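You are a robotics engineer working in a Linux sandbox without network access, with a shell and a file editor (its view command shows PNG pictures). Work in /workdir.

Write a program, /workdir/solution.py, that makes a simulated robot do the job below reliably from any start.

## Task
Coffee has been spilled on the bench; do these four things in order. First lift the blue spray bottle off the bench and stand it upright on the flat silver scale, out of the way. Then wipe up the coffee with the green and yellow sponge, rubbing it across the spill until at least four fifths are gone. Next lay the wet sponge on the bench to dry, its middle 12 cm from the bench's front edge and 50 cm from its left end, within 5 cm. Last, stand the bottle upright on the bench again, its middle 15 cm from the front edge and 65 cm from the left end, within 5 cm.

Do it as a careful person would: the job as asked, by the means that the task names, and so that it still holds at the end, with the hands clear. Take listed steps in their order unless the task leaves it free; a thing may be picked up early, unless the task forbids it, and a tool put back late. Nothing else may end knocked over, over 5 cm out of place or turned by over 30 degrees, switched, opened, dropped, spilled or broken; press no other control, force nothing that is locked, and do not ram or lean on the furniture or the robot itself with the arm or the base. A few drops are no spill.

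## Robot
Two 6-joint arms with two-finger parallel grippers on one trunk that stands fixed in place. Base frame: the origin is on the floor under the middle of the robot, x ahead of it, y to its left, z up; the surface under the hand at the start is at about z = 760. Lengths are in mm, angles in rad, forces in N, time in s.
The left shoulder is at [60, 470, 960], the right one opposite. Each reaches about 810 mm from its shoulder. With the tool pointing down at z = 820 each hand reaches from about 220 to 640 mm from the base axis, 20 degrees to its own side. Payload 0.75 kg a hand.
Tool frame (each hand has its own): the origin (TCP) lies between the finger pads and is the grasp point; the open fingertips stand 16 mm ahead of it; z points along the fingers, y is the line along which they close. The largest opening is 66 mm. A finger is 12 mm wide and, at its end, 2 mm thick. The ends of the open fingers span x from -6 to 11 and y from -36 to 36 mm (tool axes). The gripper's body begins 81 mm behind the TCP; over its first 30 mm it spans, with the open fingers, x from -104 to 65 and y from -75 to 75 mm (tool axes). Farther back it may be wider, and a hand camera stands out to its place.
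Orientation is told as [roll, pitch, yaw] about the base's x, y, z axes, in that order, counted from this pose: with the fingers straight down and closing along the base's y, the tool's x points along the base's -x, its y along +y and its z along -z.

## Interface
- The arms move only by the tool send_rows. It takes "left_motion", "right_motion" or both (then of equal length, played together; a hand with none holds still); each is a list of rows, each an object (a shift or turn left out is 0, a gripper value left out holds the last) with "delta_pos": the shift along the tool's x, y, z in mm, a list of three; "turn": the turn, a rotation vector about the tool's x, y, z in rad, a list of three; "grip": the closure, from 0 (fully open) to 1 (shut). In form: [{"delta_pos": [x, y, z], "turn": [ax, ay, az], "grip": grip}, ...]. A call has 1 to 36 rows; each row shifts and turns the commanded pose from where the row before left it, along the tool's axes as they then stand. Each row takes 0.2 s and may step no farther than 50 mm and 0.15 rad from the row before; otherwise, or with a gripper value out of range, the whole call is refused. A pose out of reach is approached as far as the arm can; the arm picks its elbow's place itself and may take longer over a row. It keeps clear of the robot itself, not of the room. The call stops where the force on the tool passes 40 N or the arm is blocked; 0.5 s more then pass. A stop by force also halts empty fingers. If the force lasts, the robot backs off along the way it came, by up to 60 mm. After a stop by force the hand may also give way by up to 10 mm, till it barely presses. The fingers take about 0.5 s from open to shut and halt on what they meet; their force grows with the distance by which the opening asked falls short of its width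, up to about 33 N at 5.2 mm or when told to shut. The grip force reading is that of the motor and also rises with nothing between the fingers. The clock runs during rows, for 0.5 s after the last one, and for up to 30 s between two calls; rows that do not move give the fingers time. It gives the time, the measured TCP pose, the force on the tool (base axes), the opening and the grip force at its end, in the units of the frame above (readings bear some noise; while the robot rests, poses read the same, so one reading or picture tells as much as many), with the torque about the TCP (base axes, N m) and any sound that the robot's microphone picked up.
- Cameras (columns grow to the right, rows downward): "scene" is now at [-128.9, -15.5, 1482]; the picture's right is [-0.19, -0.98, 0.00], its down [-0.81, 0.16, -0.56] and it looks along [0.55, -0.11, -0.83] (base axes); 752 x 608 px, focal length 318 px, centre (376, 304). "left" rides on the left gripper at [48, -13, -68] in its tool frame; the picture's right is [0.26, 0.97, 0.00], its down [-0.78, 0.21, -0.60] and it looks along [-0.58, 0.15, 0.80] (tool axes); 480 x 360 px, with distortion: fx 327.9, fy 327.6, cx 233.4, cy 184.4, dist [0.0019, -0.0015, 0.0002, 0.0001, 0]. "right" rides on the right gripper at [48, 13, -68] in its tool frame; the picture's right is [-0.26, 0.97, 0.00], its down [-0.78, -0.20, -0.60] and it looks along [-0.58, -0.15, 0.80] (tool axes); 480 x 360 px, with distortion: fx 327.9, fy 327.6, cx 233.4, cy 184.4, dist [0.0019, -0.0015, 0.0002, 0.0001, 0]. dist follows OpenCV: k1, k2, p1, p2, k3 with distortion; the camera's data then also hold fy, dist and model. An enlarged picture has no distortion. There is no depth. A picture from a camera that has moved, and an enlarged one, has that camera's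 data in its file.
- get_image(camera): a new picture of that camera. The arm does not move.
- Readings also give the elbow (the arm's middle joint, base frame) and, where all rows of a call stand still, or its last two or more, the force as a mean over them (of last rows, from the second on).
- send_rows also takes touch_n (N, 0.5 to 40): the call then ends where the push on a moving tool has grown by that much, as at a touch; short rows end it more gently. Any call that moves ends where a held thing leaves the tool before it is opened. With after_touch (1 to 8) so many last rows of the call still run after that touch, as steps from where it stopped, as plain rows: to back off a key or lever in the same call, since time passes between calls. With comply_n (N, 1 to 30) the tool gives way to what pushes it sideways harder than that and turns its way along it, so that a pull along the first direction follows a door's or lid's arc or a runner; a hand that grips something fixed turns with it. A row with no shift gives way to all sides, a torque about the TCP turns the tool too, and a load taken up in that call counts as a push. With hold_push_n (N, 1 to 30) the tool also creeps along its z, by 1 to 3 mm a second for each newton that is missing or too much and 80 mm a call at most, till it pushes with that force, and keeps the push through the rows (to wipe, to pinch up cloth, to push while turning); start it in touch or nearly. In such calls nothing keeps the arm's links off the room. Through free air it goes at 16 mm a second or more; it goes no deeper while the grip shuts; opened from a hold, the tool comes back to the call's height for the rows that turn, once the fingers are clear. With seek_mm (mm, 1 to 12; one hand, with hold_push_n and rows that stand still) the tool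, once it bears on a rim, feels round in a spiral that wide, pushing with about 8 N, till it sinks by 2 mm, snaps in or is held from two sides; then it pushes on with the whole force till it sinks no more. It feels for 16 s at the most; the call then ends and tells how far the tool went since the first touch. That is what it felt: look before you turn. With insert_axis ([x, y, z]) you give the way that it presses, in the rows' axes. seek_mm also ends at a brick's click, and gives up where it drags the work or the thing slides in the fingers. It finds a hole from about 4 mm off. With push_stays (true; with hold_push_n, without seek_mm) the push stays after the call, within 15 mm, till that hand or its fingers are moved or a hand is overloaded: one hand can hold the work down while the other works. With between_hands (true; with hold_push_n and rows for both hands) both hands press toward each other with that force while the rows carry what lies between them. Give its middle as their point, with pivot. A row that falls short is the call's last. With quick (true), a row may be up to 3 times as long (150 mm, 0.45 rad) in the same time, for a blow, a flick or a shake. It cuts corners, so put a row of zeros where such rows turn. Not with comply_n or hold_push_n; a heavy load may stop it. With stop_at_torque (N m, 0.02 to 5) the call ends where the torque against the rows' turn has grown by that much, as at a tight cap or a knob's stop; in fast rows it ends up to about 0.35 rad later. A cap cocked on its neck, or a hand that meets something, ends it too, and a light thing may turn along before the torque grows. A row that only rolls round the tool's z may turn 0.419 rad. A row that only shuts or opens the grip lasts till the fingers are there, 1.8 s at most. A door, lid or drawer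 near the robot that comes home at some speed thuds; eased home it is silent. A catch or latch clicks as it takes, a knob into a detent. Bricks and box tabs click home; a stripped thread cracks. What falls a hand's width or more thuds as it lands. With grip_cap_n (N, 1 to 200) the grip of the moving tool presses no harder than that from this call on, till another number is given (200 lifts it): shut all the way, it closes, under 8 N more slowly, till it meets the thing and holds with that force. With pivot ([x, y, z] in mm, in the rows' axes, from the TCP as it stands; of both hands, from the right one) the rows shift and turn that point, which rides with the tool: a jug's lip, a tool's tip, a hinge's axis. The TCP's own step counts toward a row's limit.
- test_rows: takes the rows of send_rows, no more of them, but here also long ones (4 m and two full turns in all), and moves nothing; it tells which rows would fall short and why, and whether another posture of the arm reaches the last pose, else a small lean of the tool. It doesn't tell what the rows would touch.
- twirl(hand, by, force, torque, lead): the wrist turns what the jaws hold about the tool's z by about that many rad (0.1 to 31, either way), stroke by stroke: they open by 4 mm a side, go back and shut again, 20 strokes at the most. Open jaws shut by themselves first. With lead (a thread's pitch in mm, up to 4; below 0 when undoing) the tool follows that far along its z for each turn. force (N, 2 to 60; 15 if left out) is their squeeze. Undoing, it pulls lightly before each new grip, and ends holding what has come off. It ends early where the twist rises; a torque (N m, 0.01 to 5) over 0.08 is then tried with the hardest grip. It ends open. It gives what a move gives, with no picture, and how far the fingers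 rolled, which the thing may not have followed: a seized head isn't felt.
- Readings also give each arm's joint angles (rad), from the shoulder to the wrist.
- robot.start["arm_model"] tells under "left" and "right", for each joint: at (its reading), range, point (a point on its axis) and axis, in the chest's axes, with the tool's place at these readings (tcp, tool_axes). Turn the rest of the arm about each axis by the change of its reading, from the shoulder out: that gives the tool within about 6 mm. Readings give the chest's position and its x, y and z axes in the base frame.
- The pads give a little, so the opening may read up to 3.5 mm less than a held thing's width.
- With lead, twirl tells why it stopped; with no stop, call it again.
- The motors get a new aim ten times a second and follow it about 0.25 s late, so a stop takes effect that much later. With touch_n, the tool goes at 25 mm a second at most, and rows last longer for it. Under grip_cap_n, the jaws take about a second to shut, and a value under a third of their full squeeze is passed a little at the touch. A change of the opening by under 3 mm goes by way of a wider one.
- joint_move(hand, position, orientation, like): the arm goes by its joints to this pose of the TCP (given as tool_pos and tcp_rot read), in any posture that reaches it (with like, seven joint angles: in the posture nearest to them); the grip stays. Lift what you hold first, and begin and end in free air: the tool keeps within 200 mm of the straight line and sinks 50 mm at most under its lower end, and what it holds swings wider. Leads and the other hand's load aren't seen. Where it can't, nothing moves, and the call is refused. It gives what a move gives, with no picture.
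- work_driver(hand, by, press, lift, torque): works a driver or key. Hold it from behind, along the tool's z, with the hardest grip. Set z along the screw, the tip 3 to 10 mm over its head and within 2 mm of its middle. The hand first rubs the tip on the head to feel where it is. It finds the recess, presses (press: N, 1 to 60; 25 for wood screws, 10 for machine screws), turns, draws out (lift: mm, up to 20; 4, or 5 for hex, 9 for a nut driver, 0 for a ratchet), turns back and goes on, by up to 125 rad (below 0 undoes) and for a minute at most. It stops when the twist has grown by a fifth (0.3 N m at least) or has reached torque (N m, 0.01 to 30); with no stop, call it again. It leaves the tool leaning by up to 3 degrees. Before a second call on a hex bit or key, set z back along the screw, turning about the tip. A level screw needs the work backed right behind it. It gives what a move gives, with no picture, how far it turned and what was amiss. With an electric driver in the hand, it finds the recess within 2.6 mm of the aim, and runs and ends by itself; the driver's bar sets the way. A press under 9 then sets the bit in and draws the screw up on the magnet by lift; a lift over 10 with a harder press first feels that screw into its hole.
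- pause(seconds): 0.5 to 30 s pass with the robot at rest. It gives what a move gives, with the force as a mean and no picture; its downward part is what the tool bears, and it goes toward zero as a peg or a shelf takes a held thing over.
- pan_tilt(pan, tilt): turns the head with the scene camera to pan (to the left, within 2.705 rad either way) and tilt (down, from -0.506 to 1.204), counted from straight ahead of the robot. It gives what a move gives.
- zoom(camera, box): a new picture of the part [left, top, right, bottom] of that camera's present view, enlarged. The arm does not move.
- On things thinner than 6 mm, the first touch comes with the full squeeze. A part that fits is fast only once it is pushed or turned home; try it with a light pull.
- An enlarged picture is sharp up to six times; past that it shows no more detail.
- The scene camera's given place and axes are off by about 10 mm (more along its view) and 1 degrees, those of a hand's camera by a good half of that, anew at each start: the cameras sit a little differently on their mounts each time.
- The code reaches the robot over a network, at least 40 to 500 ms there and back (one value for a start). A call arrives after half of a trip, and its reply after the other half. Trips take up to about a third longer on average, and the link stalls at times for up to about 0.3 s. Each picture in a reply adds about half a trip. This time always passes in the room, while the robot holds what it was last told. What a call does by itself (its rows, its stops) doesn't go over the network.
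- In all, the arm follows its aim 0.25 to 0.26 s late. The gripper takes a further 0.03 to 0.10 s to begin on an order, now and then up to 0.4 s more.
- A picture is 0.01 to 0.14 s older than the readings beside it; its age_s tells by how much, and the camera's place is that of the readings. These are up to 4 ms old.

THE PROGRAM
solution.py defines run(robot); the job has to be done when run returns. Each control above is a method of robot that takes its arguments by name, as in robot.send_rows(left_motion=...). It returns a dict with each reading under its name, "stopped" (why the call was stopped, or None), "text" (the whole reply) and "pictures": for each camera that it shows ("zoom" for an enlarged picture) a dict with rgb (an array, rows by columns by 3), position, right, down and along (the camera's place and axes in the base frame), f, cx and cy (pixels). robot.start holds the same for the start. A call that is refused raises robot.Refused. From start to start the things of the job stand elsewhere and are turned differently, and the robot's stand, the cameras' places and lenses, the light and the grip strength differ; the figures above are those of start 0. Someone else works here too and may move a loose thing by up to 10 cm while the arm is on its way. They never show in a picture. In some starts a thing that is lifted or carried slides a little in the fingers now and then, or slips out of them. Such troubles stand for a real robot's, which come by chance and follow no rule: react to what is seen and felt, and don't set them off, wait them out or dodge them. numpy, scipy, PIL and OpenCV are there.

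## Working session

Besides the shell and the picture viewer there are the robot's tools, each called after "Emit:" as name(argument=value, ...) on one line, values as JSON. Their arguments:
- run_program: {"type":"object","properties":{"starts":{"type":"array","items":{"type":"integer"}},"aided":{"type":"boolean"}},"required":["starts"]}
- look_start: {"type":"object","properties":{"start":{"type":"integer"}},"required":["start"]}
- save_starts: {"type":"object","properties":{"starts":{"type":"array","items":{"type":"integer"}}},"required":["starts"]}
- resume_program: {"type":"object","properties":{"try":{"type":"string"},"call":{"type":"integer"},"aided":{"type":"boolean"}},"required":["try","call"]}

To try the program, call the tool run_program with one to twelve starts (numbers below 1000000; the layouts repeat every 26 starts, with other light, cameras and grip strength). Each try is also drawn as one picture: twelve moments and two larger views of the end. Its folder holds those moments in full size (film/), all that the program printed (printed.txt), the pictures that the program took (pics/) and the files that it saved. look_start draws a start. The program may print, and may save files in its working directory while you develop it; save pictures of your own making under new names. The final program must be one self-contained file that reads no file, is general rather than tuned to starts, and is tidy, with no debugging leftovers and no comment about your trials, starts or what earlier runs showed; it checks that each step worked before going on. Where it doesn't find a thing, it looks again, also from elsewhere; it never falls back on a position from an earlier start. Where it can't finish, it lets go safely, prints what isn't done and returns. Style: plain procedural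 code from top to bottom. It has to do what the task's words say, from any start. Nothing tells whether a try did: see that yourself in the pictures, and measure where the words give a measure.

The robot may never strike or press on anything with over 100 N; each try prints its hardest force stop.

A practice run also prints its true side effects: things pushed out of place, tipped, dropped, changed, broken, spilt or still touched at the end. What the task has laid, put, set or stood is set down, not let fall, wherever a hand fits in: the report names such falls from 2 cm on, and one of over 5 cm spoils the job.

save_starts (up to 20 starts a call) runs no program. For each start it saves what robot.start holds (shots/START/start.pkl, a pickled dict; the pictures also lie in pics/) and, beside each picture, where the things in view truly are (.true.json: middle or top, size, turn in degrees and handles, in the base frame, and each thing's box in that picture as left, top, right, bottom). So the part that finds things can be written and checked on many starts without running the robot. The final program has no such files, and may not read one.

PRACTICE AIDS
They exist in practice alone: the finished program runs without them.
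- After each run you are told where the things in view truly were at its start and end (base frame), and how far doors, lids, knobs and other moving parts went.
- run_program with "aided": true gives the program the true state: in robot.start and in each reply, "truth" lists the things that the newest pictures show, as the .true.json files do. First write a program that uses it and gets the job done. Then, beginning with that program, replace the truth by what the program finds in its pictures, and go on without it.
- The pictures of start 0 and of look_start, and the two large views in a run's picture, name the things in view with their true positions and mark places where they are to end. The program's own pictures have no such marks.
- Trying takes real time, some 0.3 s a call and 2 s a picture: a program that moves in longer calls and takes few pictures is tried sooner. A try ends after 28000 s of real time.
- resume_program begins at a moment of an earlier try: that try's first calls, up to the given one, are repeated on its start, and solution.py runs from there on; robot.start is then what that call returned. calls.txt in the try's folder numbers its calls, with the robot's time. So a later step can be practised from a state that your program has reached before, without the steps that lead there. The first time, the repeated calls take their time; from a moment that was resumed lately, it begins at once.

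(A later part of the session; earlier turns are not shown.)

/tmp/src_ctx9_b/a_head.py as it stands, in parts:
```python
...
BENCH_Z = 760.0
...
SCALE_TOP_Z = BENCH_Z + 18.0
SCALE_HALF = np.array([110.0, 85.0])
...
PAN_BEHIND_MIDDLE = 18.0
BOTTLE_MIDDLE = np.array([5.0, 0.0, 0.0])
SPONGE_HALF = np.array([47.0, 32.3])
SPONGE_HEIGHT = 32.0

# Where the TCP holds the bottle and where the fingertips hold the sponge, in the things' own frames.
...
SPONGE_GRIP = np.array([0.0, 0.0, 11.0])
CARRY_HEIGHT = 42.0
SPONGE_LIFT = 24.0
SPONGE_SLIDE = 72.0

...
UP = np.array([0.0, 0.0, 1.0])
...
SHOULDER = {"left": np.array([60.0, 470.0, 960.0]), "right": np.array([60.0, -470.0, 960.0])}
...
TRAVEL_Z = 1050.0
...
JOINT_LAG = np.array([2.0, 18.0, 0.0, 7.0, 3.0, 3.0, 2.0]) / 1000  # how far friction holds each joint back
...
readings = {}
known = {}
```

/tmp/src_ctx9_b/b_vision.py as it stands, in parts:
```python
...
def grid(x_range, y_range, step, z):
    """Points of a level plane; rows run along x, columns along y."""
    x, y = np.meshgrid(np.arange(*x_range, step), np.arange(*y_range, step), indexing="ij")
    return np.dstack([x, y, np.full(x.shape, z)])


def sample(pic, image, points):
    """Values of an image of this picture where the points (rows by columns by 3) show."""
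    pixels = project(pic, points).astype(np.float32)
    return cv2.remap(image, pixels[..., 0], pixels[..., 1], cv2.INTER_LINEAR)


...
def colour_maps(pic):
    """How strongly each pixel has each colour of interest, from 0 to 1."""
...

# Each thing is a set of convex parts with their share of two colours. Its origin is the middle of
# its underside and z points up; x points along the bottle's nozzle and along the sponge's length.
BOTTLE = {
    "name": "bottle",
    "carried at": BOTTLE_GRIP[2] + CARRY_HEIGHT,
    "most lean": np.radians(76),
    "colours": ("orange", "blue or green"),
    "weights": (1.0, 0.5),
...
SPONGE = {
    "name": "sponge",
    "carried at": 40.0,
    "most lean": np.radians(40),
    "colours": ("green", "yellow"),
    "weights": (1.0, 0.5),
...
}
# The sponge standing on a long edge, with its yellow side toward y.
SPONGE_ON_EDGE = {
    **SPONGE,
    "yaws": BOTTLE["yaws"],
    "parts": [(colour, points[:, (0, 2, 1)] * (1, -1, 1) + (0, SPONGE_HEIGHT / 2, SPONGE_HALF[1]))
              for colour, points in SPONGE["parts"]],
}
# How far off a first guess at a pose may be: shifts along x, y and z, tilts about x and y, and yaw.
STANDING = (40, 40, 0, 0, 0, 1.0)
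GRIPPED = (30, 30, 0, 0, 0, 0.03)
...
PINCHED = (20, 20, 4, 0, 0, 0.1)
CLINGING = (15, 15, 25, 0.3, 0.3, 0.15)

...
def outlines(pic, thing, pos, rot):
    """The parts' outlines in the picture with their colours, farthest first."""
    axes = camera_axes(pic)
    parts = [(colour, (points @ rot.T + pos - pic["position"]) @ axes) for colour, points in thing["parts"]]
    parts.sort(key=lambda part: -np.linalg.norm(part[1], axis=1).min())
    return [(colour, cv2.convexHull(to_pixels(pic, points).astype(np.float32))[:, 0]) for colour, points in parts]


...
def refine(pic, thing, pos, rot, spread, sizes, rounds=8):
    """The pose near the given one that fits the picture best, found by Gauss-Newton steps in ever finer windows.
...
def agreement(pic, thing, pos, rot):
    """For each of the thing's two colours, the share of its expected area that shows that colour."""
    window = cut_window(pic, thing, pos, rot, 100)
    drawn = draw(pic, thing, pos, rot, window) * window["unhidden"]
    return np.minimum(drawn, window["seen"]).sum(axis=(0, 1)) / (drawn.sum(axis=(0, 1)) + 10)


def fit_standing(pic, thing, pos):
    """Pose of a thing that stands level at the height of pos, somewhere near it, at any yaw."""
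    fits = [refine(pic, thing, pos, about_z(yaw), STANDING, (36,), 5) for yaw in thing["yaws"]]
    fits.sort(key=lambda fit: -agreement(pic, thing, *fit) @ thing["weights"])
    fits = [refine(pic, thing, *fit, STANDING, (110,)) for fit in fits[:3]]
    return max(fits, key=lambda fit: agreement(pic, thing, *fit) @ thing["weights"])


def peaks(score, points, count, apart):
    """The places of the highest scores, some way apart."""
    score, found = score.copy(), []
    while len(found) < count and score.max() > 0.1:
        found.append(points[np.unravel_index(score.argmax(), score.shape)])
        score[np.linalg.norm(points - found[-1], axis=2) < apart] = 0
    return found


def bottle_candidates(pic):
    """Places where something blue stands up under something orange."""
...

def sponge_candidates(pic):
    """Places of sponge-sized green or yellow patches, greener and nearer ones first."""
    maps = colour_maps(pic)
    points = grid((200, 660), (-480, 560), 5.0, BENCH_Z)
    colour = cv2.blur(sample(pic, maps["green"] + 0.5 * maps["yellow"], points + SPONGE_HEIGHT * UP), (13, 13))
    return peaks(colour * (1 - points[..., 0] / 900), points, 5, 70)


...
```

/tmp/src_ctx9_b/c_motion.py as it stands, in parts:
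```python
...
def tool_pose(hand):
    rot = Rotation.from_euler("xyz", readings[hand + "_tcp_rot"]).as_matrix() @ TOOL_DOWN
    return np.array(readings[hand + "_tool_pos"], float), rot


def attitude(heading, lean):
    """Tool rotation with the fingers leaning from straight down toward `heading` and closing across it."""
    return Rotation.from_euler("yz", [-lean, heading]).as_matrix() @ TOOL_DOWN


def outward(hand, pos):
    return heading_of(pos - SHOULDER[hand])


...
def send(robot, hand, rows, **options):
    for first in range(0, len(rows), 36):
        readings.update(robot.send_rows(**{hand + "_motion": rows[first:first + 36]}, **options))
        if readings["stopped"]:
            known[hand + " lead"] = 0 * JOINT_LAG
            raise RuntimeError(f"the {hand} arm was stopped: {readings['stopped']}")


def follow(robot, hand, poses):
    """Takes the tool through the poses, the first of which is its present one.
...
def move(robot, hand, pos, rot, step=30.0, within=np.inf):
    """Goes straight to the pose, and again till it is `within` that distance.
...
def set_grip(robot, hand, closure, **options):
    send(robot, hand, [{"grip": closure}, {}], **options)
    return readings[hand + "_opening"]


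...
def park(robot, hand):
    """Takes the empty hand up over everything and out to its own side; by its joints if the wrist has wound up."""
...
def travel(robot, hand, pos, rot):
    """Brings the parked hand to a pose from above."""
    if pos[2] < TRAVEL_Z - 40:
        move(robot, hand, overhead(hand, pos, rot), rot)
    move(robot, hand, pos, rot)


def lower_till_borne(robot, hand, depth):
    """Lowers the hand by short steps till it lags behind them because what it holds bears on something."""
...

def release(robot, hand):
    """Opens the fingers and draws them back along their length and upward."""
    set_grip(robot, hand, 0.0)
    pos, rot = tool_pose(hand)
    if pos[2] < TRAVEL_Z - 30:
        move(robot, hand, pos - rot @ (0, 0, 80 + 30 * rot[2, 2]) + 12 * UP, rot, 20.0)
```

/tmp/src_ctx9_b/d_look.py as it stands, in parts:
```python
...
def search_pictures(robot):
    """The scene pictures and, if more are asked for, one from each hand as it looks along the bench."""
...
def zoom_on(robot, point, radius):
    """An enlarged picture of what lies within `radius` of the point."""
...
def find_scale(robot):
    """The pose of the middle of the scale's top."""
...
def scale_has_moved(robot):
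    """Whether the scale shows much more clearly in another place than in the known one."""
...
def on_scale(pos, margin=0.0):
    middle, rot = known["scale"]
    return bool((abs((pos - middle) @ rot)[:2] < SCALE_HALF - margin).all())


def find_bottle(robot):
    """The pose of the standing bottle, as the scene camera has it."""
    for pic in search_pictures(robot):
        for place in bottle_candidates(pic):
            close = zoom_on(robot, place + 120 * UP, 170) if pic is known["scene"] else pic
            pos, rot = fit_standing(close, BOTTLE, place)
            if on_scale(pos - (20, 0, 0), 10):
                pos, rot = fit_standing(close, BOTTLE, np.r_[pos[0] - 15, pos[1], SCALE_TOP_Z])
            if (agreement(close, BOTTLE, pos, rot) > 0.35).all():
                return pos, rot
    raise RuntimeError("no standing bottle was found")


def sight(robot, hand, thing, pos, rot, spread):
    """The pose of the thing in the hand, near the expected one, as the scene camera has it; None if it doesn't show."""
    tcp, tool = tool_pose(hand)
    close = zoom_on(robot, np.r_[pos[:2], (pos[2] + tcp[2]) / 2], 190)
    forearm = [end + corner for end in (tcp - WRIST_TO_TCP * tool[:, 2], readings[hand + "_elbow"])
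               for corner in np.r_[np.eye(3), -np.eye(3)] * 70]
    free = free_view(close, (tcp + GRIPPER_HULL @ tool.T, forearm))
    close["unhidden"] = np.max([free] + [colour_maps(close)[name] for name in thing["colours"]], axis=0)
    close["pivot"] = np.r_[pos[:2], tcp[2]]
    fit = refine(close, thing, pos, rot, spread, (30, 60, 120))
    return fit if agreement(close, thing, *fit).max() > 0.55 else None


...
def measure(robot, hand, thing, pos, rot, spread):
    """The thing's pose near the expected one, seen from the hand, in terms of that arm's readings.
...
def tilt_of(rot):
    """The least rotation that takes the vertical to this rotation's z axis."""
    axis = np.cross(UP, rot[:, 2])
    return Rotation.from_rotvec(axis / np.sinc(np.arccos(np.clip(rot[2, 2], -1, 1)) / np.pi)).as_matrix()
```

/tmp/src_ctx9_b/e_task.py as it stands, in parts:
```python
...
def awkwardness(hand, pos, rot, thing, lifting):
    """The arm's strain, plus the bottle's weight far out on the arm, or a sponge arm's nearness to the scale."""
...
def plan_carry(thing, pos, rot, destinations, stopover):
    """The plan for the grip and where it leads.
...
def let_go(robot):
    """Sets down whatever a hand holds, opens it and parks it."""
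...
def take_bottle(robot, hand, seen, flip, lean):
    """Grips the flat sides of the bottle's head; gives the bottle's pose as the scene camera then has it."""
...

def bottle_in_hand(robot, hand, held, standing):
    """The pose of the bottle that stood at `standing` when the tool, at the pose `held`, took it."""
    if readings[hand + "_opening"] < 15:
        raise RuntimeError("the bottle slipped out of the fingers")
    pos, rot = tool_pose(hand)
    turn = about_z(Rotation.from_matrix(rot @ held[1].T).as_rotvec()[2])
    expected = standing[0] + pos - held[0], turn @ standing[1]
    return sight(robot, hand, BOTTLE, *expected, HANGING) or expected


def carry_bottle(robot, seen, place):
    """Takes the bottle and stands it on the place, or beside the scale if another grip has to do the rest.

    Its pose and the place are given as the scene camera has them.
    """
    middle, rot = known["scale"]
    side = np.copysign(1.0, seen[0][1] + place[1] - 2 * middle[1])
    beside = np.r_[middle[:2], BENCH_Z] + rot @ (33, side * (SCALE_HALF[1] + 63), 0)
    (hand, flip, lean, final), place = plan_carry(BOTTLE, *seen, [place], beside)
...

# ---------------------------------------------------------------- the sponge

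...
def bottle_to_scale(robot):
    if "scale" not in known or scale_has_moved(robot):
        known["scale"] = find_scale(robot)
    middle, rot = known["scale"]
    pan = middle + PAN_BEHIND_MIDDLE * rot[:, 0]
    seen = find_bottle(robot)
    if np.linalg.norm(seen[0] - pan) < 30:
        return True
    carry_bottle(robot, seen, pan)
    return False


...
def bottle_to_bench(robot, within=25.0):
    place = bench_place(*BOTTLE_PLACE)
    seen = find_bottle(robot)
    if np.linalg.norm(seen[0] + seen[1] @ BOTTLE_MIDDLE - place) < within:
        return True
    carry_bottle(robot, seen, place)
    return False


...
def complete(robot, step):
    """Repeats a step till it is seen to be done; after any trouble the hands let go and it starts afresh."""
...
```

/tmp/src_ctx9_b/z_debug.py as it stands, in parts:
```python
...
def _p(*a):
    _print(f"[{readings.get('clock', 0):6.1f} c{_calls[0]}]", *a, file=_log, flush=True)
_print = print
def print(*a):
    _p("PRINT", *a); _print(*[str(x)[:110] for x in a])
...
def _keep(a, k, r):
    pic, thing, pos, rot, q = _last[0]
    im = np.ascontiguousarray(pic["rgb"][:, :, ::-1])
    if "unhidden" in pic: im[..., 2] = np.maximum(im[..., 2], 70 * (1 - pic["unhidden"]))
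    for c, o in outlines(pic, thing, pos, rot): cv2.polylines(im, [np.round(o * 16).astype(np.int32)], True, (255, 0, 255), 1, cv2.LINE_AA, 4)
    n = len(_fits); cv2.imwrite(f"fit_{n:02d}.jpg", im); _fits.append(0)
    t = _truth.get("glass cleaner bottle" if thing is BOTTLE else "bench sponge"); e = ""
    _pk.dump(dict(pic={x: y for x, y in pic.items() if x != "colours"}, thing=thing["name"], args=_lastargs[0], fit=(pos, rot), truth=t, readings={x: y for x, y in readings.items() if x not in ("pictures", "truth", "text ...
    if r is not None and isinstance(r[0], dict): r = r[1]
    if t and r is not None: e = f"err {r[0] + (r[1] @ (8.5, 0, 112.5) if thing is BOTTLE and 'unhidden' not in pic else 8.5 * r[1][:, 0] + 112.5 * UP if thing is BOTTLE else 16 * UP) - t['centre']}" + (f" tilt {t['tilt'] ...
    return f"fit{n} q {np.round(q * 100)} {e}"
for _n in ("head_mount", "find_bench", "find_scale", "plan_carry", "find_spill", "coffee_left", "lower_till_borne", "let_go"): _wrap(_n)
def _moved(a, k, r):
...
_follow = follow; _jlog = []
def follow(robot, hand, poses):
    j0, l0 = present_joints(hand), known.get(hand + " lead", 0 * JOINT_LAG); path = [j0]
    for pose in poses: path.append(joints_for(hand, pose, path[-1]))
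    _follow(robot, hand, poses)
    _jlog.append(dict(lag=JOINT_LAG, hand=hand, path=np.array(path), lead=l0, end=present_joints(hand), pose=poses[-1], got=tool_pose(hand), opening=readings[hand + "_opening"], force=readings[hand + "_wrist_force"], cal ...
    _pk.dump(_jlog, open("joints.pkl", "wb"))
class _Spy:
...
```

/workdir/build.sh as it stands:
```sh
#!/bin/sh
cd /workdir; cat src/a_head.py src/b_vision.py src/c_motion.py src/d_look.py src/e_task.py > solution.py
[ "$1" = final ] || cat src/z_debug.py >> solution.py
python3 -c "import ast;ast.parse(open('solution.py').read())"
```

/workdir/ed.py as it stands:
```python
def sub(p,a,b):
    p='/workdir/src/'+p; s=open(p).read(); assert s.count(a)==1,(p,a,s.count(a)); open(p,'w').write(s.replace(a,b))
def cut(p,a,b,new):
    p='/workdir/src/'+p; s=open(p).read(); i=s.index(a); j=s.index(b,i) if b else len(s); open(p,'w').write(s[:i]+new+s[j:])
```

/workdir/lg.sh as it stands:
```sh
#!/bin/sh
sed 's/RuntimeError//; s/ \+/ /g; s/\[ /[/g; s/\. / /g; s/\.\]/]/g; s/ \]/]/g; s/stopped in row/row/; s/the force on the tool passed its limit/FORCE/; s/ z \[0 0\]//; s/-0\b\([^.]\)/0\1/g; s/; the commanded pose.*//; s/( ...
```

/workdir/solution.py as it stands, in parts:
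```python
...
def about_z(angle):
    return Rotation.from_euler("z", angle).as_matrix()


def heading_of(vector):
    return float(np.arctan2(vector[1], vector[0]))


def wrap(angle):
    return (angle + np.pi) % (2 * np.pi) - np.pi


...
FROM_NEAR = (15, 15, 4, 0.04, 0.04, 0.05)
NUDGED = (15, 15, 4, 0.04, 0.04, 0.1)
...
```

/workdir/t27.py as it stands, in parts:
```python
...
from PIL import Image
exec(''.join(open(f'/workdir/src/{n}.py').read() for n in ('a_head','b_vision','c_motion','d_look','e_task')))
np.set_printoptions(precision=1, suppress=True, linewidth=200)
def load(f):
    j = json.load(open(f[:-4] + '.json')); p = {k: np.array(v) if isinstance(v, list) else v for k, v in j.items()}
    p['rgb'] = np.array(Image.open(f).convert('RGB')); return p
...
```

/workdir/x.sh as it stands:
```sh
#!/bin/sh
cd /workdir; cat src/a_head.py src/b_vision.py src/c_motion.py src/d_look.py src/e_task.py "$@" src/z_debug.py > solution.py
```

View /tmp/a.png

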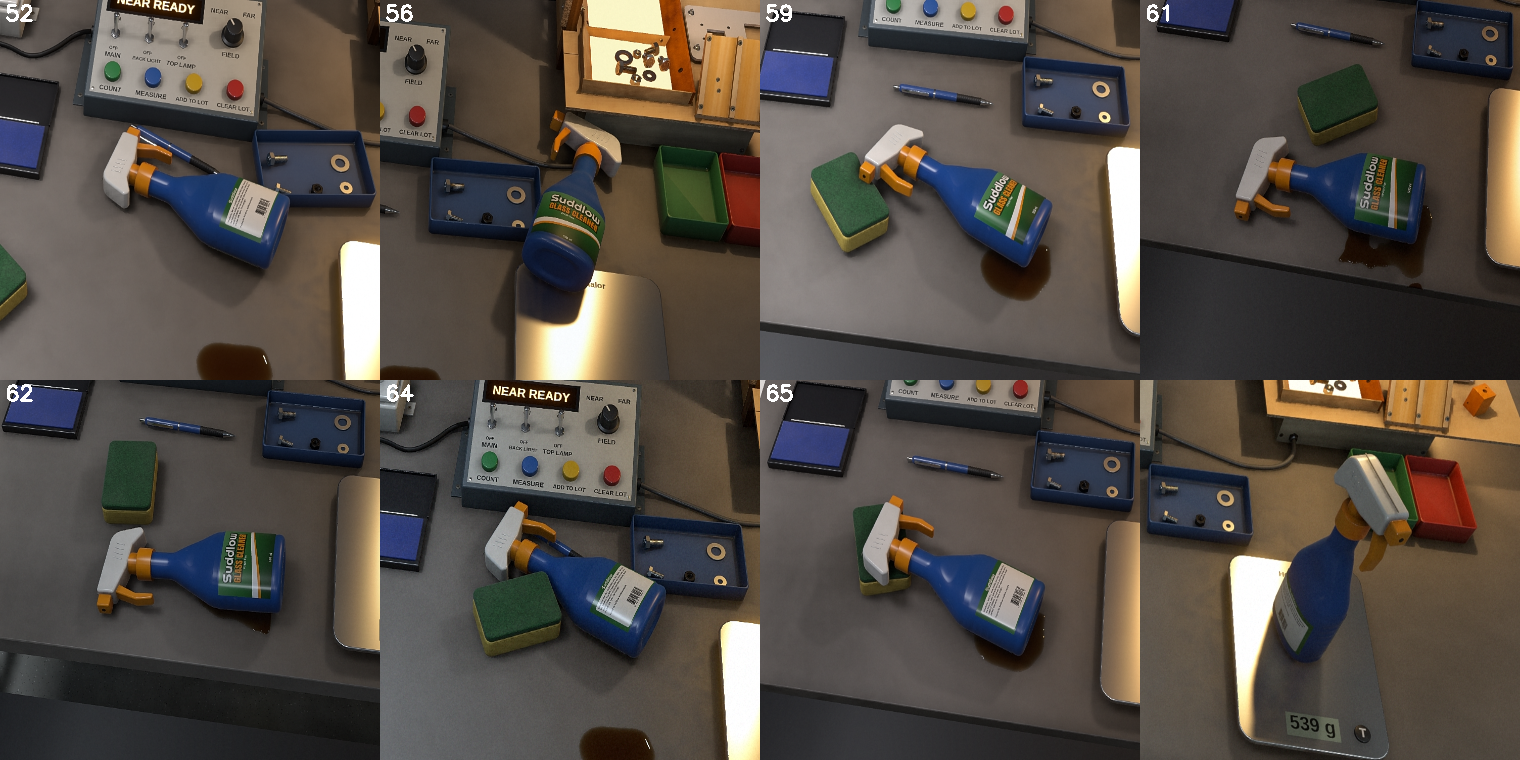

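```bash
cd /workdir; grep -h "find_bottle ->" runs/0[34][0-4]*/log.txt runs/03[5-9]*/log.txt | sed 's/.*q \[//; s/\].*//; s/\.//g' | python3 -c "
import sys, numpy as np
q = np.array([l.split() for l in sys.stdin], float); print(len(q)); print(np.sort(q[:,0])[:24], np.median(q[:,0])); print(np.sort(q[:,1])[:24], np.median(q[:,1]))"
python3 - <<'EOF'
from ed import *
sub('a_head.py', 'BOTTLE_MIDDLE = np.array([5.0, 0.0, 0.0])\n', 'BOTTLE_MIDDLE = np.array([5.0, 0.0, 0.0])\nBOTTLE_NECK = np.array([0.0, 0.0, 153.0])\nBOTTLE_HALF_DEPTH = 26.0\n')
sub('b_vision.py', '''# Each thing is a set''', '''def reframed(thing, rot, origin):
    """The thing with its origin moved to that point of it, and turned about it by rot."""
    return {**thing, "parts": [(colour, (points - origin) @ rot.T) for colour, points in thing["parts"]]}


# Each thing is a set''')
cut('b_vision.py', '# The sponge standing on a long edge', '# How far off a first guess', '''# The sponge standing on a long edge, with its yellow side toward y.
SPONGE_ON_EDGE = {
    **reframed(SPONGE, Rotation.from_euler("x", np.pi / 2).as_matrix(), (0, -SPONGE_HALF[1], SPONGE_HEIGHT / 2)),
    "yaws": BOTTLE["yaws"],
}
# The bottle's rotation when it lies on one or the other flat side, with its head toward x.
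ON_ITS_SIDE = Rotation.from_euler("zy", [(90, 93), (-90, 93)], degrees=True).as_matrix()
''')
sub('b_vision.py', 'CLINGING = (', 'PROPPED = (30, 30, 12, 0.15, 0.1, 0.1)\nCLINGING = (')
sub('b_vision.py', 'def fit_standing(pic, thing, pos):\n    """Pose of a thing that stands level at the height of pos, somewhere near it, at any yaw."""', 'def fit_level(pic, thing, pos):\n    """Pose of a thing that rests level at the height of pos, somewhere near it, at any yaw."""')
for f in ('b_vision.py', 'd_look.py'):
    p = '/workdir/src/' + f; s = open(p).read().replace('fit_standing', 'fit_level').replace('STANDING', 'LEVEL'); open(p, 'w').write(s)
sub('b_vision.py', '''def peaks(score''', '''def fit_fallen(pic, neck):
    """Pose of a bottle that lies with its neck near this place, maybe propped up by something."""
    fits = []
    for lying in ON_ITS_SIDE:
        shape = reframed(BOTTLE, lying, BOTTLE_NECK)
        pos, rot = refine(pic, shape, *fit_level(pic, shape, neck), PROPPED, (60, 130))
        fits.append((pos - rot @ lying @ BOTTLE_NECK, rot @ lying))
    return max(fits, key=lambda fit: agreement(pic, BOTTLE, *fit) @ BOTTLE["weights"])


def peaks(score''')
sub('b_vision.py', '''def sponge_candidates''', '''def neck_candidates(pic):
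    """Places just over the bench where something orange lies next to something blue."""
    maps = colour_maps(pic)
    points = grid((200, 720), (-520, 560), 5.0, BENCH_Z + BOTTLE_HALF_DEPTH)
    orange, blue = (sample(pic, maps[name], points) for name in ("orange", "blue"))
    return peaks(6 * cv2.blur(orange, (7, 7)) * cv2.blur(blue, (7, 7)), points, 3, 70)


def sponge_candidates''')
EOF
cat > t53.py <<'EOF'
from t27 import *
import time
ims = []
for f in sorted(glob.glob(sys.argv[1])):
    d = pickle.load(open(f, 'rb')); pic, close, t = d['pic'], d['close'], d['truth']['glass cleaner bottle']
    pic.pop('colours', 0); close.pop('colours', 0)
    c = neck_candidates(pic); t0 = time.time()
    pos, rot = fit_fallen(close, c[0]); t0 = time.time() - t0
    st = [np.round(100 * agreement(close, BOTTLE, *fit_level(close, BOTTLE, p))).tolist() for p in bottle_candidates(pic)]
    print(f.split('/')[1], [p[:2].tolist() for p in c], 'neck', pos + rot @ BOTTLE_NECK, 'err', pos + rot @ (8.5, 0, 112.5) - t['centre'], f"tilt {np.degrees(np.arccos(rot[2, 2])):.0f}/{t['tilt']}", np.round(100 * agreement(close, BOTTLE, pos, rot)), f'{t0:.1f}s', st)
    im = np.ascontiguousarray(close['rgb'][:, :, ::-1])
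    for _, o in outlines(close, BOTTLE, pos, rot): cv2.polylines(im, [np.round(o * 16).astype(np.int32)], True, (255, 0, 255), 1, cv2.LINE_AA, 4)
    ims.append(cv2.resize(im, (330, 330), interpolation=cv2.INTER_AREA))
while len(ims) % 4: ims.append(0 * ims[0])
cv2.imwrite('/tmp/a.png', np.vstack([np.hstack(ims[i:i + 4]) for i in range(0, len(ims), 4)]))
EOF
python3 t53.py 'runs/045_*/fallen.pkl'
```

```text
334
[39. 39. 39. 39. 39. 39. 39. 39. 40. 68. 72. 73. 73. 73. 73. 75. 76. 76.
 77. 77. 77. 77. 77. 78.] 87.0
[48. 48. 53. 53. 54. 54. 54. 54. 54. 55. 55. 55. 55. 56. 56. 56. 56. 57.
 57. 59. 59. 60. 60. 60.] 77.0
045_start52 [[490.0, 10.0]] neck [491.5  -0.2 783.5] err [-3.6 -2.4  3.8] tilt 94/95 [79. 81.] 1.3s [[57.0, 9.0], [0.0, 0.0], [0.0, 0.0], [0.0, 0.0]]
045_start56 [[610.0, -200.0]] neck [ 593.7 -198.2  783.8] err [ 8.6 -0.3 -9.9] tilt 95/96 [83. 54.] 1.3s [[43.0, 43.0], [0.0, 0.0], [0.0, 0.0], [0.0, 0.0]]
045_start59 [[310.0, -115.0], [400.0, 20.0]] neck [304.5 -88.9 781.1] err [-32.8 -56.4  -7.2] tilt 90/91 [50. 54.] 1.4s [[20.0, 44.0], [1.0, 62.0], [0.0, 0.0], [0.0, 0.0]]
045_start61 [[250.0, -20.0], [305.0, 125.0], [325.0, 30.0]] neck [256.3 -12.6 781.4] err [-20.2 -51.8   2.2] tilt 94/95 [14. 65.] 1.4s [[11.0, 62.0], [0.0, 0.0], [0.0, 0.0], [0.0, 0.0]]
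045_start62 [[360.0, 160.0], [390.0, 70.0]] neck [361.1 148.3 785. ] err [-5.6 -2.3  4.7] tilt 92/95 [78. 78.] 1.1s [[6.0, 62.0], [0.0, 0.0], [0.0, 0.0], [0.0, 0.0]]
045_start64 [[505.0, 15.0]] neck [502.    1.9 785.2] err [-5.9 -0.2  4.5] tilt 93/94 [85. 86.] 1.2s [[51.0, 62.0], [0.0, 0.0], [0.0, 0.0], [0.0, 0.0]]
045_start65 [[285.0, 45.0], [375.0, 180.0]] neck [291.8  60.3 785.2] err [-37.2 -32.1 -10.6] tilt 91/85 [ 8. 62.] 1.2s [[25.0, 41.0], [0.0, 0.0], [0.0, 0.0], [15.0, 50.0]]
```

View /tmp/a.png

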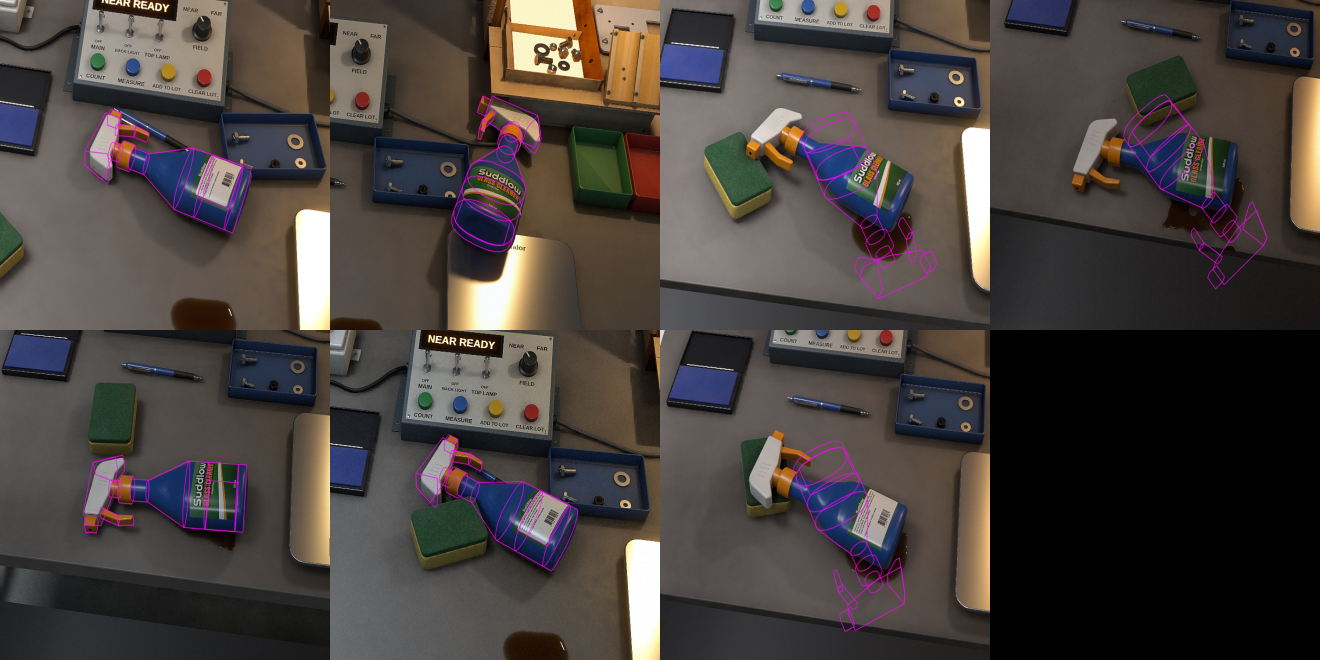

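```bash
cd /workdir; python3 - <<'EOF'
from ed import *
cut('d_look.py', 'def find_bottle(robot):', 'def sight(', '''def bottle_fits(robot, pic):
    """Poses that the bottle may have in the picture, standing ones first, each with its agreement."""
    for place in bottle_candidates(pic):
        close = zoom_on(robot, place + 120 * UP, 170) if pic is known["scene"] else pic
        pose = fit_level(close, BOTTLE, place)
        if on_scale(pose[0] - (20, 0, 0), 10):
            pose = fit_level(close, BOTTLE, np.r_[pose[0][0] - 15, pose[0][1], SCALE_TOP_Z])
        yield pose, agreement(close, BOTTLE, *pose)
    for place in neck_candidates(pic):
        close = zoom_on(robot, place, 220) if pic is known["scene"] else pic
        pose = fit_fallen(close, place)
        yield pose, agreement(close, BOTTLE, *pose)


def find_bottle(robot):
    """The pose of the bottle, standing or fallen, as the scene camera has it."""
    for pic in search_pictures(robot):
        doubtful = []
        for pose, shares in bottle_fits(robot, pic):
            if (shares > (0.68, 0.45)).all():
                return pose
            if (shares > (0.45, 0.35)).all():
                doubtful.append((shares @ BOTTLE["weights"], pose))
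        if doubtful:
            return max(doubtful, key=lambda fit: fit[0])[1]
    raise RuntimeError("the bottle was not found")


def is_upright(pose):
    return pose[1][2, 2] > 0.9


''')
cut('c_motion.py', 'def release(', None, '''def release(robot, hand, closure=0.0):
    """Opens the fingers to that closure, draws them back along their length and upward, and opens them fully."""
    set_grip(robot, hand, closure)
    pos, rot = tool_pose(hand)
    if pos[2] < TRAVEL_Z - 30:
        move(robot, hand, pos - rot @ (0, 0, 80 + 30 * rot[2, 2]) + 12 * UP, rot, 20.0)
    if closure:
        set_grip(robot, hand, 0.0)


''')
sub('c_motion.py', '''            known[hand + " lead"] = 0 * JOINT_LAG
''', '''            known[hand + " lead"] = 0 * JOINT_LAG
            if "left the tool" in readings["stopped"]:
                known.pop("rest", None)
''')
sub('a_head.py', 'CARRY_HEIGHT = 42.0\n', 'CARRY_HEIGHT = 42.0\nPAST_TRIGGER = 0.3  # the closure at which the fingers pass between the bottle\'s neck and its trigger\n')
cut('e_task.py', 'def bottle_in_hand(', 'def bottle_in_hand(', '''def tipping_up(pos, rot, lean, final, count):
    """The tool's poses as it tips the fallen bottle up by its neck, and the bottle's pose then.

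    The foot's edge stays on the bench and slides in to where the body lay, while the tool turns to the final heading.
    """
    heading, tilt = heading_of(rot[:, 2]), np.arccos(rot[2, 2])
    edge, foot = pos - BOTTLE_HALF_DEPTH * np.sin(tilt) * UP, pos + 55 * rot[:, 2]
    foot[2] = SCALE_TOP_Z if on_scale(foot, -20) else BENCH_Z
    poses = []
    for share in np.linspace(0, 1, count):
        turned, tilted = heading + share * wrap(final - heading), (1 - share) * tilt
        low = edge + share * (foot - edge) + BOTTLE_HALF_DEPTH * np.sin(tilted) * UP
        tool = attitude(turned, lean - tilted)
        poses.append((low - attitude(turned, -tilted) @ BOTTLE_NECK - 6 * tool[:, 2], tool))
    return poses, (foot, about_z(final - heading) @ tilt_of(rot).T @ rot)


def plan_raising(pos, rot, place):
    """The hand, lean and final heading with which the fallen bottle is most easily tipped up and taken to the place."""
    best = (np.inf,)
    for lean, final in itertools.product(np.radians((60, 70, 80)), np.radians(np.arange(-180, 180, 15))):
        poses, (foot, _) = tipping_up(pos, rot, lean, final, 9)
        poses.append((poses[-1][0] + place - foot + CARRY_HEIGHT * UP, poses[-1][1]))
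        for hand in SHOULDER:
            worst = max(awkwardness(hand, *pose, BOTTLE, True) for pose in poses)
            turning = 0.1 * abs(wrap(final - heading_of(rot[:, 2]))) + 0.2 * abs(wrap(final - outward(hand, place)))
            best = min(best, (worst + turning - 0.5 * lean + known["failed"].count((hand, lean)), hand, lean, final))
    if best[0] == np.inf:
        raise RuntimeError("neither arm reaches the fallen bottle")
    known["grip"] = best[1:3]
    return best[1:]


def raise_bottle(robot, hand, seen, lean, final):
    """Grips the fallen bottle's neck and tips it up; gives the bottle's pose as the scene camera then has it."""
    ((tcp, tool), _), standing = tipping_up(*seen, lean, final, 2)
    shape, neck = reframed(BOTTLE, seen[1], BOTTLE_NECK), seen[0] + seen[1] @ BOTTLE_NECK
    travel(robot, hand, tcp + tool @ (90, 0, -120), tool)
    pos, rot = measure(robot, hand, shape, neck, np.eye(3), PROPPED)
    move(robot, hand, tcp + pos - neck + tool @ (25, 0, -50), tool, 15.0)
    pos, rot = measure(robot, hand, shape, pos, rot, FROM_NEAR)
    poses, _ = tipping_up(seen[0] + pos - neck, seen[1], lean, final, 36)
    set_grip(robot, hand, PAST_TRIGGER)
    for short in (32, 0):
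        move(robot, hand, poses[0][0] - short * tool[:, 2], tool, 6.0, within=3.0)
    if not 20 < set_grip(robot, hand, 1.0, grip_cap_n=200) < 35:
        raise RuntimeError("the fingers missed the bottle's neck")
    known["rest"] = tool_pose(hand)[0]
    follow(robot, hand, [tool_pose(hand)] + poses[1:])
    known["rest"] = tool_pose(hand)[0]
    return sight(robot, hand, BOTTLE, *standing, NUDGED) or standing


''')
cut('e_task.py', 'def carry_bottle(', '# ---------------------------------------------------------------- the sponge', '''def bring_bottle(robot, hand, standing, turn, place):
    """Lifts the gripped bottle from its standing pose, turns it by that angle and stands it on the place."""
    held = tool_pose(hand)
    rise = BENCH_Z + CARRY_HEIGHT - standing[0][2]
    for height in (12, rise, rise):
        if tool_pose(hand)[0][2] < held[0][2] + height - 5:
            move(robot, hand, held[0] + height * UP, held[1], 10.0)
    if bottle_in_hand(robot, hand, held, standing)[0][2] < BENCH_Z + CARRY_HEIGHT - 16:
        raise RuntimeError("the bottle slid in the fingers")

    move(robot, hand, held[0] + np.r_[(place - standing[0])[:2], rise], about_z(turn) @ held[1], 20.0)
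    if on_scale(place) and scale_has_moved(robot):
        raise RuntimeError("the scale has been moved")
    known["rest"] = tool_pose(hand)[0]
    pos, rot = bottle_in_hand(robot, hand, held, standing)
    if rot[2, 2] < np.cos(0.16):
        tcp, tool = tool_pose(hand)
        move(robot, hand, tcp + max(place[2] + 20 - pos[2], 0) * UP, tilt_of(rot).T @ tool, 10.0)
        pos, rot = bottle_in_hand(robot, hand, held, standing)
    tcp, tool = tool_pose(hand)
    move(robot, hand, tcp + place + 8 * UP - pos - rot @ BOTTLE_MIDDLE, tool, 8.0)
    lower_till_borne(robot, hand, 70)
    del known["rest"]


def carry_bottle(robot, seen, place):
    """Takes the bottle and stands it on the place, or beside the scale if another grip has to do the rest.

    Its pose and the place are given as the scene camera has them.
    """
    middle, rot = known["scale"]
    side = np.copysign(1.0, seen[0][1] + place[1] - 2 * middle[1])
    beside = np.r_[middle[:2], BENCH_Z] + rot @ (33, side * (SCALE_HALF[1] + 63), 0)
    if is_upright(seen):
        (hand, flip, lean, final), place = plan_carry(BOTTLE, *seen, [place], beside)
        standing = take_bottle(robot, hand, seen, flip, lean)
        bring_bottle(robot, hand, standing, final - heading_of(standing[1][:, 0]) - flip, place)
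        known["stopovers"] += place is beside
        release(robot, hand)
    else:
        hand, lean, final = plan_raising(*seen, beside)
        bring_bottle(robot, hand, raise_bottle(robot, hand, seen, lean, final), 0.0, beside)
        release(robot, hand, PAST_TRIGGER)
    park(robot, hand)


''')
sub('e_task.py', 'if np.linalg.norm(seen[0] - pan) < 30:', 'if is_upright(seen) and np.linalg.norm(seen[0] - pan) < 30:')
sub('e_task.py', 'if np.linalg.norm(seen[0] + seen[1] @ BOTTLE_MIDDLE - place) < within:', 'if is_upright(seen) and np.linalg.norm(seen[0] + seen[1] @ BOTTLE_MIDDLE - place) < within:')
sub('z_debug.py', '"plan_carry", ', '"plan_carry", "plan_raising", ')
sub('z_debug.py', '''"glass cleaner bottle" if thing is BOTTLE else''', '''"glass cleaner bottle" if thing["name"] == "bottle" else''')
sub('z_debug.py', '''    _follow(robot, hand, poses)
''', '''    _follow(robot, hand, poses)
    if len(poses) == 36 and readings[hand + "_opening"] < 40: _p("follow", tool_pose(hand)[0], "err", tool_pose(hand)[0] - poses[-1][0], readings[hand + "_wrist_force"], readings[hand + "_opening"])
''')
EOF
cat > src/y_resume.py <<'EOF'


# ======== practice harness: goes on from a fallen bottle
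def _state(robot):
    robot.get_image(camera="scene"); t = _truth["glass cleaner bottle"]; _p("STATE", t["centre"], "tilt", t["tilt"]); _print("STATE", t["centre"], "tilt", t["tilt"]); return t
def _run(robot):
    readings.update(robot.start); known.clear()
    arms = robot.start.get("arm_model") or _pk.load(open("/workdir/shots/0/start.pkl", "rb"))["arm_model"]
    known.update({"arms": arms, "head mount": np.zeros(6), "biases": [np.zeros(3)]})
    complete(robot, survey); known["scale"] = find_scale(robot); known.update(grip=None, failed=[], stopovers=0)
    for n in range(3):
        try: bottle_to_bench(robot)
        except RuntimeError as e: print(e); known["failed"].append(known["grip"]); let_go(robot)
        if _state(robot)["tilt"] < 5: return
EOF
./build.sh; cat src/y_resume.py >> solution.py; awk 'length > 120' src/[a-e]*.py; for s in 59 52 56 61 62 64 65; do tail -1 runs/045_start$s/calls.txt | cut -c1-60; done; sed -n '103,107p' runs/044_start85/calls.txt | cut -c1-80
```

```text
206 283.7 s zoom
62 90.5 s zoom
63 93.8 s zoom
130 205.3 s zoom
123 171.4 s zoom
62 84.7 s zoom
258 434.6 s zoom
103 172.6 s send_rows
104 172.7 s get_image
105 172.9 s zoom
106 173.7 s zoom
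107 174.3 s zoom
```

Emit:
resume_program(try="045_start62", call=121, aided=true)

```text
start 62: the program ran to its end; ended at 233 s after 44 calls; force stops 0; side effects: sponge was laid on the spill, not wiped over it; picture: runs/046_start62/film.png
truly, at the start (base frame, mm): glass cleaner bottle middle [479.0, 15.0, 872.0], turned -6.0 degrees; flat digital scale pan top [428.0, -150.0, 778.0], turned -90.0 degrees; bench sponge middle [493.0, 204.0, 776.0]; bench front top [460.0, -300.0, 760.0], turned -90.0 degrees; glass cleaner bottle trigger middle [448.0, 18.0, 940.0], turned to -0.0 degrees (shut 0.0, open 20.0); flat digital scale tare button middle [324.0, -205.0, 779.0], slid to -0.0 (shut 0.0, open 2.0); flat digital scale middle [410.0, -150.0, 769.0], turned -90.0 degrees; undersize washer middle [569.0, -72.0, 765.0], turned -90.0 degrees; black hex nut middle [570.0, -33.0, 767.0], turned -70.0 degrees; thin hex bolt middle [566.0, 8.0, 768.0], turned -12.0 degrees; blue goods tray middle [590.0, -30.0, 771.0], turned -90.0 degrees; large washer middle [610.0, -70.0, 765.0], turned -90.0 degrees; long hex bolt middle [610.0, 10.0, 769.0], turned 10.0 degrees; pen middle [575.0, 150.0, 765.0], turned -94.0 degrees; grey console cable middle [685.0, -84.0, 765.0]; clear lot key middle [675.0, 69.0, 804.0], slid to -0.0 (shut 0.0, open 4.0)
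truly, at the end (base frame, mm): glass cleaner bottle middle [437.0, 1.0, 872.0], turned -95.0 degrees; flat digital scale pan top [428.0, -150.0, 778.0], turned -90.0 degrees; bench sponge middle [478.0, 211.0, 776.0]; bench front top [460.0, -300.0, 760.0], turned -90.0 degrees; blue dust cloth middle [400.0, 539.0, 764.0], its own corners [[284.0, 643.0, 764.0], [295.0, 426.0, 763.0], [513.0, 437.0, 767.0], [503.0, 652.0, 765.0]], 100% lying open; ink pad middle [578.0, 360.0, 767.0], turned -90.0 degrees; flat digital scale tare button middle [324.0, -205.0, 779.0], slid to -0.0 (shut 0.0, open 2.0); old yellow lot card middle [578.0, 570.0, 760.0], its own corners [[543.0, 635.0, 760.0], [537.0, 509.0, 760.0], [613.0, 505.0, 760.0], [619.0, 631.0, 760.0]], 100% lying open
truly, parts that move: glass cleaner bottle trigger turns from 0 (shut) to 20 (open) degrees: -0 at the start, -0 to -0 on the way, -0 at the end; flat digital scale tare button slides from 0 (shut) to 2 (open) mm: -0 at the start, -0 to -0 on the way, -0 at the end; clear lot key slides from 0 (shut) to 4 (open) mm: -0 at the start, -0 to -0 on the way, -0 at the end; add to lot key slides from 0 (shut) to 4 (open) mm: -0 at the start, -0 to -0 on the way, -0 at the end; measure key slides from 0 (shut) to 4 (open) mm: -0 at the start, -0 to -0 on the way, -0 at the end; field knob turns from -35 (shut) to 35 (open) degrees: -35 at the start, -35 to -35 on the way, -35 at the end; count key slides from 0 (shut) to 4 (open) mm: -0 at the start, -0 to -0 on the way, -0 at the end
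STATE [437.0, 1.0, 872.0] tilt 0
```

```bash
cd /workdir; ./lg.sh $(ls runs | tail -1) | head -40
```

```text
[175.8 c7] head_mount -> [7.9 5.1 -14.5 0 0 0] 
[177.5 c10] scale_outline -> ([407.5 -147.5 778], 0.00, 1.09) 
[177.5 c10] find_scale -> ([407.5 -147.5 778], <yaw 0.0>) 
[177.5 c16] find_bottle -> ([365.1 -4.5 790.6], <yaw -178.9 z [-1.1 57.2]>) fit0 q [78 77] err [-4.5 -2.3 4] tilt 95
[177.5 c16] plan_raising -> (left, 1.22, 0.00) 
[189.2 c17] move l at [365.1 113.4 1041.4] err [2.1 0.4 -8.6] rot 1.6 w 497 F [-11 11 -4] op 65.5
[191.0 c18] move l at [362.4 111.2 936.2] err [-0.6 -1.8 1.2] rot 0.3 w 443 F [2 -2 6] op 65.5
[191.0 c19] measure -> ([368.2 156.2 780.2], <yaw -1.9 z [2 -0.6]>) d [5.9 7.9 -4.1] in tool [-89.1 -7 97.2] fit1 q [77 71] err [9.2 46.2 14.2] tilt 95
[194.4 c20] move l at [367.5 152.6 841.6] err [-0.7 -1.8 0.1] rot 0.6 w 394 F [2 -2 6] op 65.5
[194.4 c21] measure -> ([368.2 156 778.9], <yaw -2.1 z [1.5 0]>) d [0 -0.2 -1.3] in tool [-15 -0.7 27] fit2 q [82 85] err [9.2 46 12.9] tilt 95
[196.3 c22] set_grip -> 46.40 [367.6 153.9 840.8] 0.0
[198.5 c23] move l at [367.7 169.6 814.6] err [-0.2 -0.8 0.6] rot 0.4 w 381 F [2 -2 6] op 46.4
[200.9 c24] move l at [368.2 158.9 784.7] err [0.1 0.7 0.3] rot 0.3 w 387 F [-8 7 6] op 46.4
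[202.0 c25] set_grip -> 28.10 [368.4 158.2 784.6] 20.8
[209.6 c26] follow [367.2 56.7 918.2] err [2.9 -1.4 3.1] [4.3, -14.3, -4.4] 28.1
[209.6 c27] sight -> ([363.1 42.1 759.8], <yaw 90.5 z [0 -0.1]>) d [-1.1 -8.3 -0.2] fit3 q [89 91] err [5 1.6 -0.7] tilt 2
[210.8 c28] move l at [364.9 59.3 918.2] err [-2.3 2.6 -12] rot 1.2 w 431 F [2 -1 -14] op 28.1
[212.8 c29] move l at [366.5 57.9 956.7] err [-0.7 1.2 -3.7] rot 0.6 w 435 F [0 0 -15] op 28.1
[212.8 c30] sight -> ([361.4 43 797.9], <yaw 90.5 z [0.3 -0.3]>) d [-0.9 -0.3 -0.4] fit4 q [90 91] err [3.4 0.5 -2.5] tilt 2
[215.0 c31] move l at [443.4 16.3 962.7] err [-1.2 1.2 2.3] rot 0.3 w 499 F [-8 19 -2] op 28.1
[215.0 c32] sight -> ([438 1.3 804], <yaw 90.3 z [0.4 -0.1]>) d [-1.3 -0.4 -0.3] fit5 q [93 75] err [1.9 -0.2 -3.4] tilt 2
[217.2 c33] move l at [447.1 9.6 926.5] err [1.2 -0.9 -0.1] rot 0.3 w 502 F [-7 15 -1] op 28.1
[218.2 c34] move l at [447.5 9.7 917.6] err [0.4 0.1 -3.9] rot 0.5 w 503 F [-4 11 -1] op 28.1
[219.1 c35] move l at [447.8 9.7 916.6] err [0.7 0.1 4] rot 0.3 w 502 F [2 -4 0] op 28.1
[220.1 c36] move l at [447.7 9.3 916.5] err [0.6 -0.3 4.9] rot 0.5 w 502 F [-4 6 3] op 28.1
[221.1 c37] move l at [447.6 9 916.7] err [0.5 -0.6 5.2] rot 0.5 w 501 F [-6 11 5] op 28.1
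[222.2 c38] move l at [447.9 8.3 916.4] err [0.8 -1.3 4.7] rot 0.5 w 502 F [-8 13 8] op 28.1
[222.2 c38] lower_till_borne 
[223.1 c39] set_grip -> 45.70 [447.2 8.4 910] 0.1
[224.9 c40] move l at [382.4 8.7 946.3] err [0.9 0.2 0.6] rot 0.6 w 483 F [7 -17 -6] op 45.7
[226.1 c41] set_grip -> 65.90 [382.2 9.6 946] 0.1
[227.8 c42] move l at [381.4 8.7 1050] err [-0.8 -0.9 0] rot 0.5 w 505 F [1 0 -7] op 65.9
[233.0 c43] move l at [312 450.4 1068.3] err [2 0.4 -1.7] rot 1.8 w 399 F [-10 -1 -7] op 65.9
[233.0 c44] STATE [437.0, 1.0, 872.0] tilt 0
```

Emit:
resume_program(try="044_start85", call=103, aided=true)

```text
start 85: the program ran to its end; ended at 195 s after 31 calls; force stops 0; side effects: spray tipped; picture: runs/047_start85/film.png
truly, at the start (base frame, mm): glass cleaner bottle middle [429.0, -122.0, 872.0], turned 9.0 degrees; flat digital scale pan top [378.0, -300.0, 778.0], turned -90.0 degrees; bench sponge middle [369.0, 91.0, 776.0]; bench front top [410.0, -450.0, 760.0], turned -90.0 degrees; glass cleaner bottle trigger middle [398.0, -127.0, 940.0], turned to -0.0 degrees (shut 0.0, open 20.0); flat digital scale middle [360.0, -300.0, 769.0], turned -90.0 degrees; flat digital scale tare button middle [274.0, -355.0, 779.0], slid to -0.0 (shut 0.0, open 2.0); undersize washer middle [519.0, -222.0, 765.0], turned -90.0 degrees; black hex nut middle [520.0, -183.0, 767.0], turned -70.0 degrees; pen middle [525.0, 0.0, 765.0], turned -94.0 degrees; large washer middle [560.0, -220.0, 765.0], turned -90.0 degrees; blue goods tray middle [540.0, -180.0, 771.0], turned -90.0 degrees; thin hex bolt middle [516.0, -142.0, 768.0], turned -12.0 degrees; ink pad middle [528.0, 210.0, 767.0], turned -90.0 degrees; green pass tray middle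 [594.0, -435.0, 774.0], turned -90.0 degrees; grey console cable middle [635.0, -235.0, 765.0]
truly, at the end (base frame, mm): glass cleaner bottle middle [366.0, -55.0, 794.0], turned -7.0 degrees; flat digital scale pan top [378.0, -300.0, 778.0], turned -90.0 degrees; bench sponge middle [339.0, 62.0, 778.0]; bench front top [410.0, -450.0, 760.0], turned -90.0 degrees; blue dust cloth middle [350.0, 389.0, 764.0], its own corners [[234.0, 493.0, 764.0], [245.0, 276.0, 763.0], [463.0, 287.0, 767.0], [453.0, 502.0, 765.0]], 100% lying open; flat digital scale tare button middle [274.0, -355.0, 779.0], slid to -0.0 (shut 0.0, open 2.0); flat digital scale middle [360.0, -300.0, 769.0], turned -90.0 degrees; old yellow lot card middle [528.0, 420.0, 760.0], its own corners [[493.0, 485.0, 760.0], [487.0, 358.0, 760.0], [563.0, 354.0, 760.0], [569.0, 481.0, 760.0]], 100% lying open; red reject tray middle [594.0, -512.0, 774.0], turned -90.0 degrees; green pass tray middle [594.0, -435.0, 774.0], turned -90.0 degrees; white lot card middle [620.0, 380.0, 760.0], turned -86.0 degrees; ink pad middle [528.0, 210.0, 767.0], turned -90.0 degrees
truly, parts that move: glass cleaner bottle trigger turns from 0 (shut) to 20 (open) degrees: -0 at the start, -0 to -0 on the way, -0 at the end; flat digital scale tare button slides from 0 (shut) to 2 (open) mm: -0 at the start, -0 to -0 on the way, -0 at the end; clear lot key slides from 0 (shut) to 4 (open) mm: -0 at the start, -0 to -0 on the way, -0 at the end; add to lot key slides from 0 (shut) to 4 (open) mm: -0 at the start, -0 to -0 on the way, -0 at the end; field knob turns from -35 (shut) to 35 (open) degrees: -35 at the start, -35 to -35 on the way, -35 at the end; measure key slides from 0 (shut) to 4 (open) mm: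 -0 at the start, -0 to -0 on the way, -0 at the end; count key slides from 0 (shut) to 4 (open) mm: -0 at the start, -0 to -0 on the way, -0 at the end; ink pad lid turns from 0 (shut) to 182 (open) degrees: 182 at the start, 182 to 182 on the way, 182 at the end
neither arm reaches the fallen bottle
STATE [366.0, -55.0, 794.0] tilt 88
neither arm reaches the fallen bottle
STATE [366.0, -55.0, 794.0] tilt 88
neither arm reaches the fallen bottle
STATE [366.0, -55.0, 794.0] tilt 88
```

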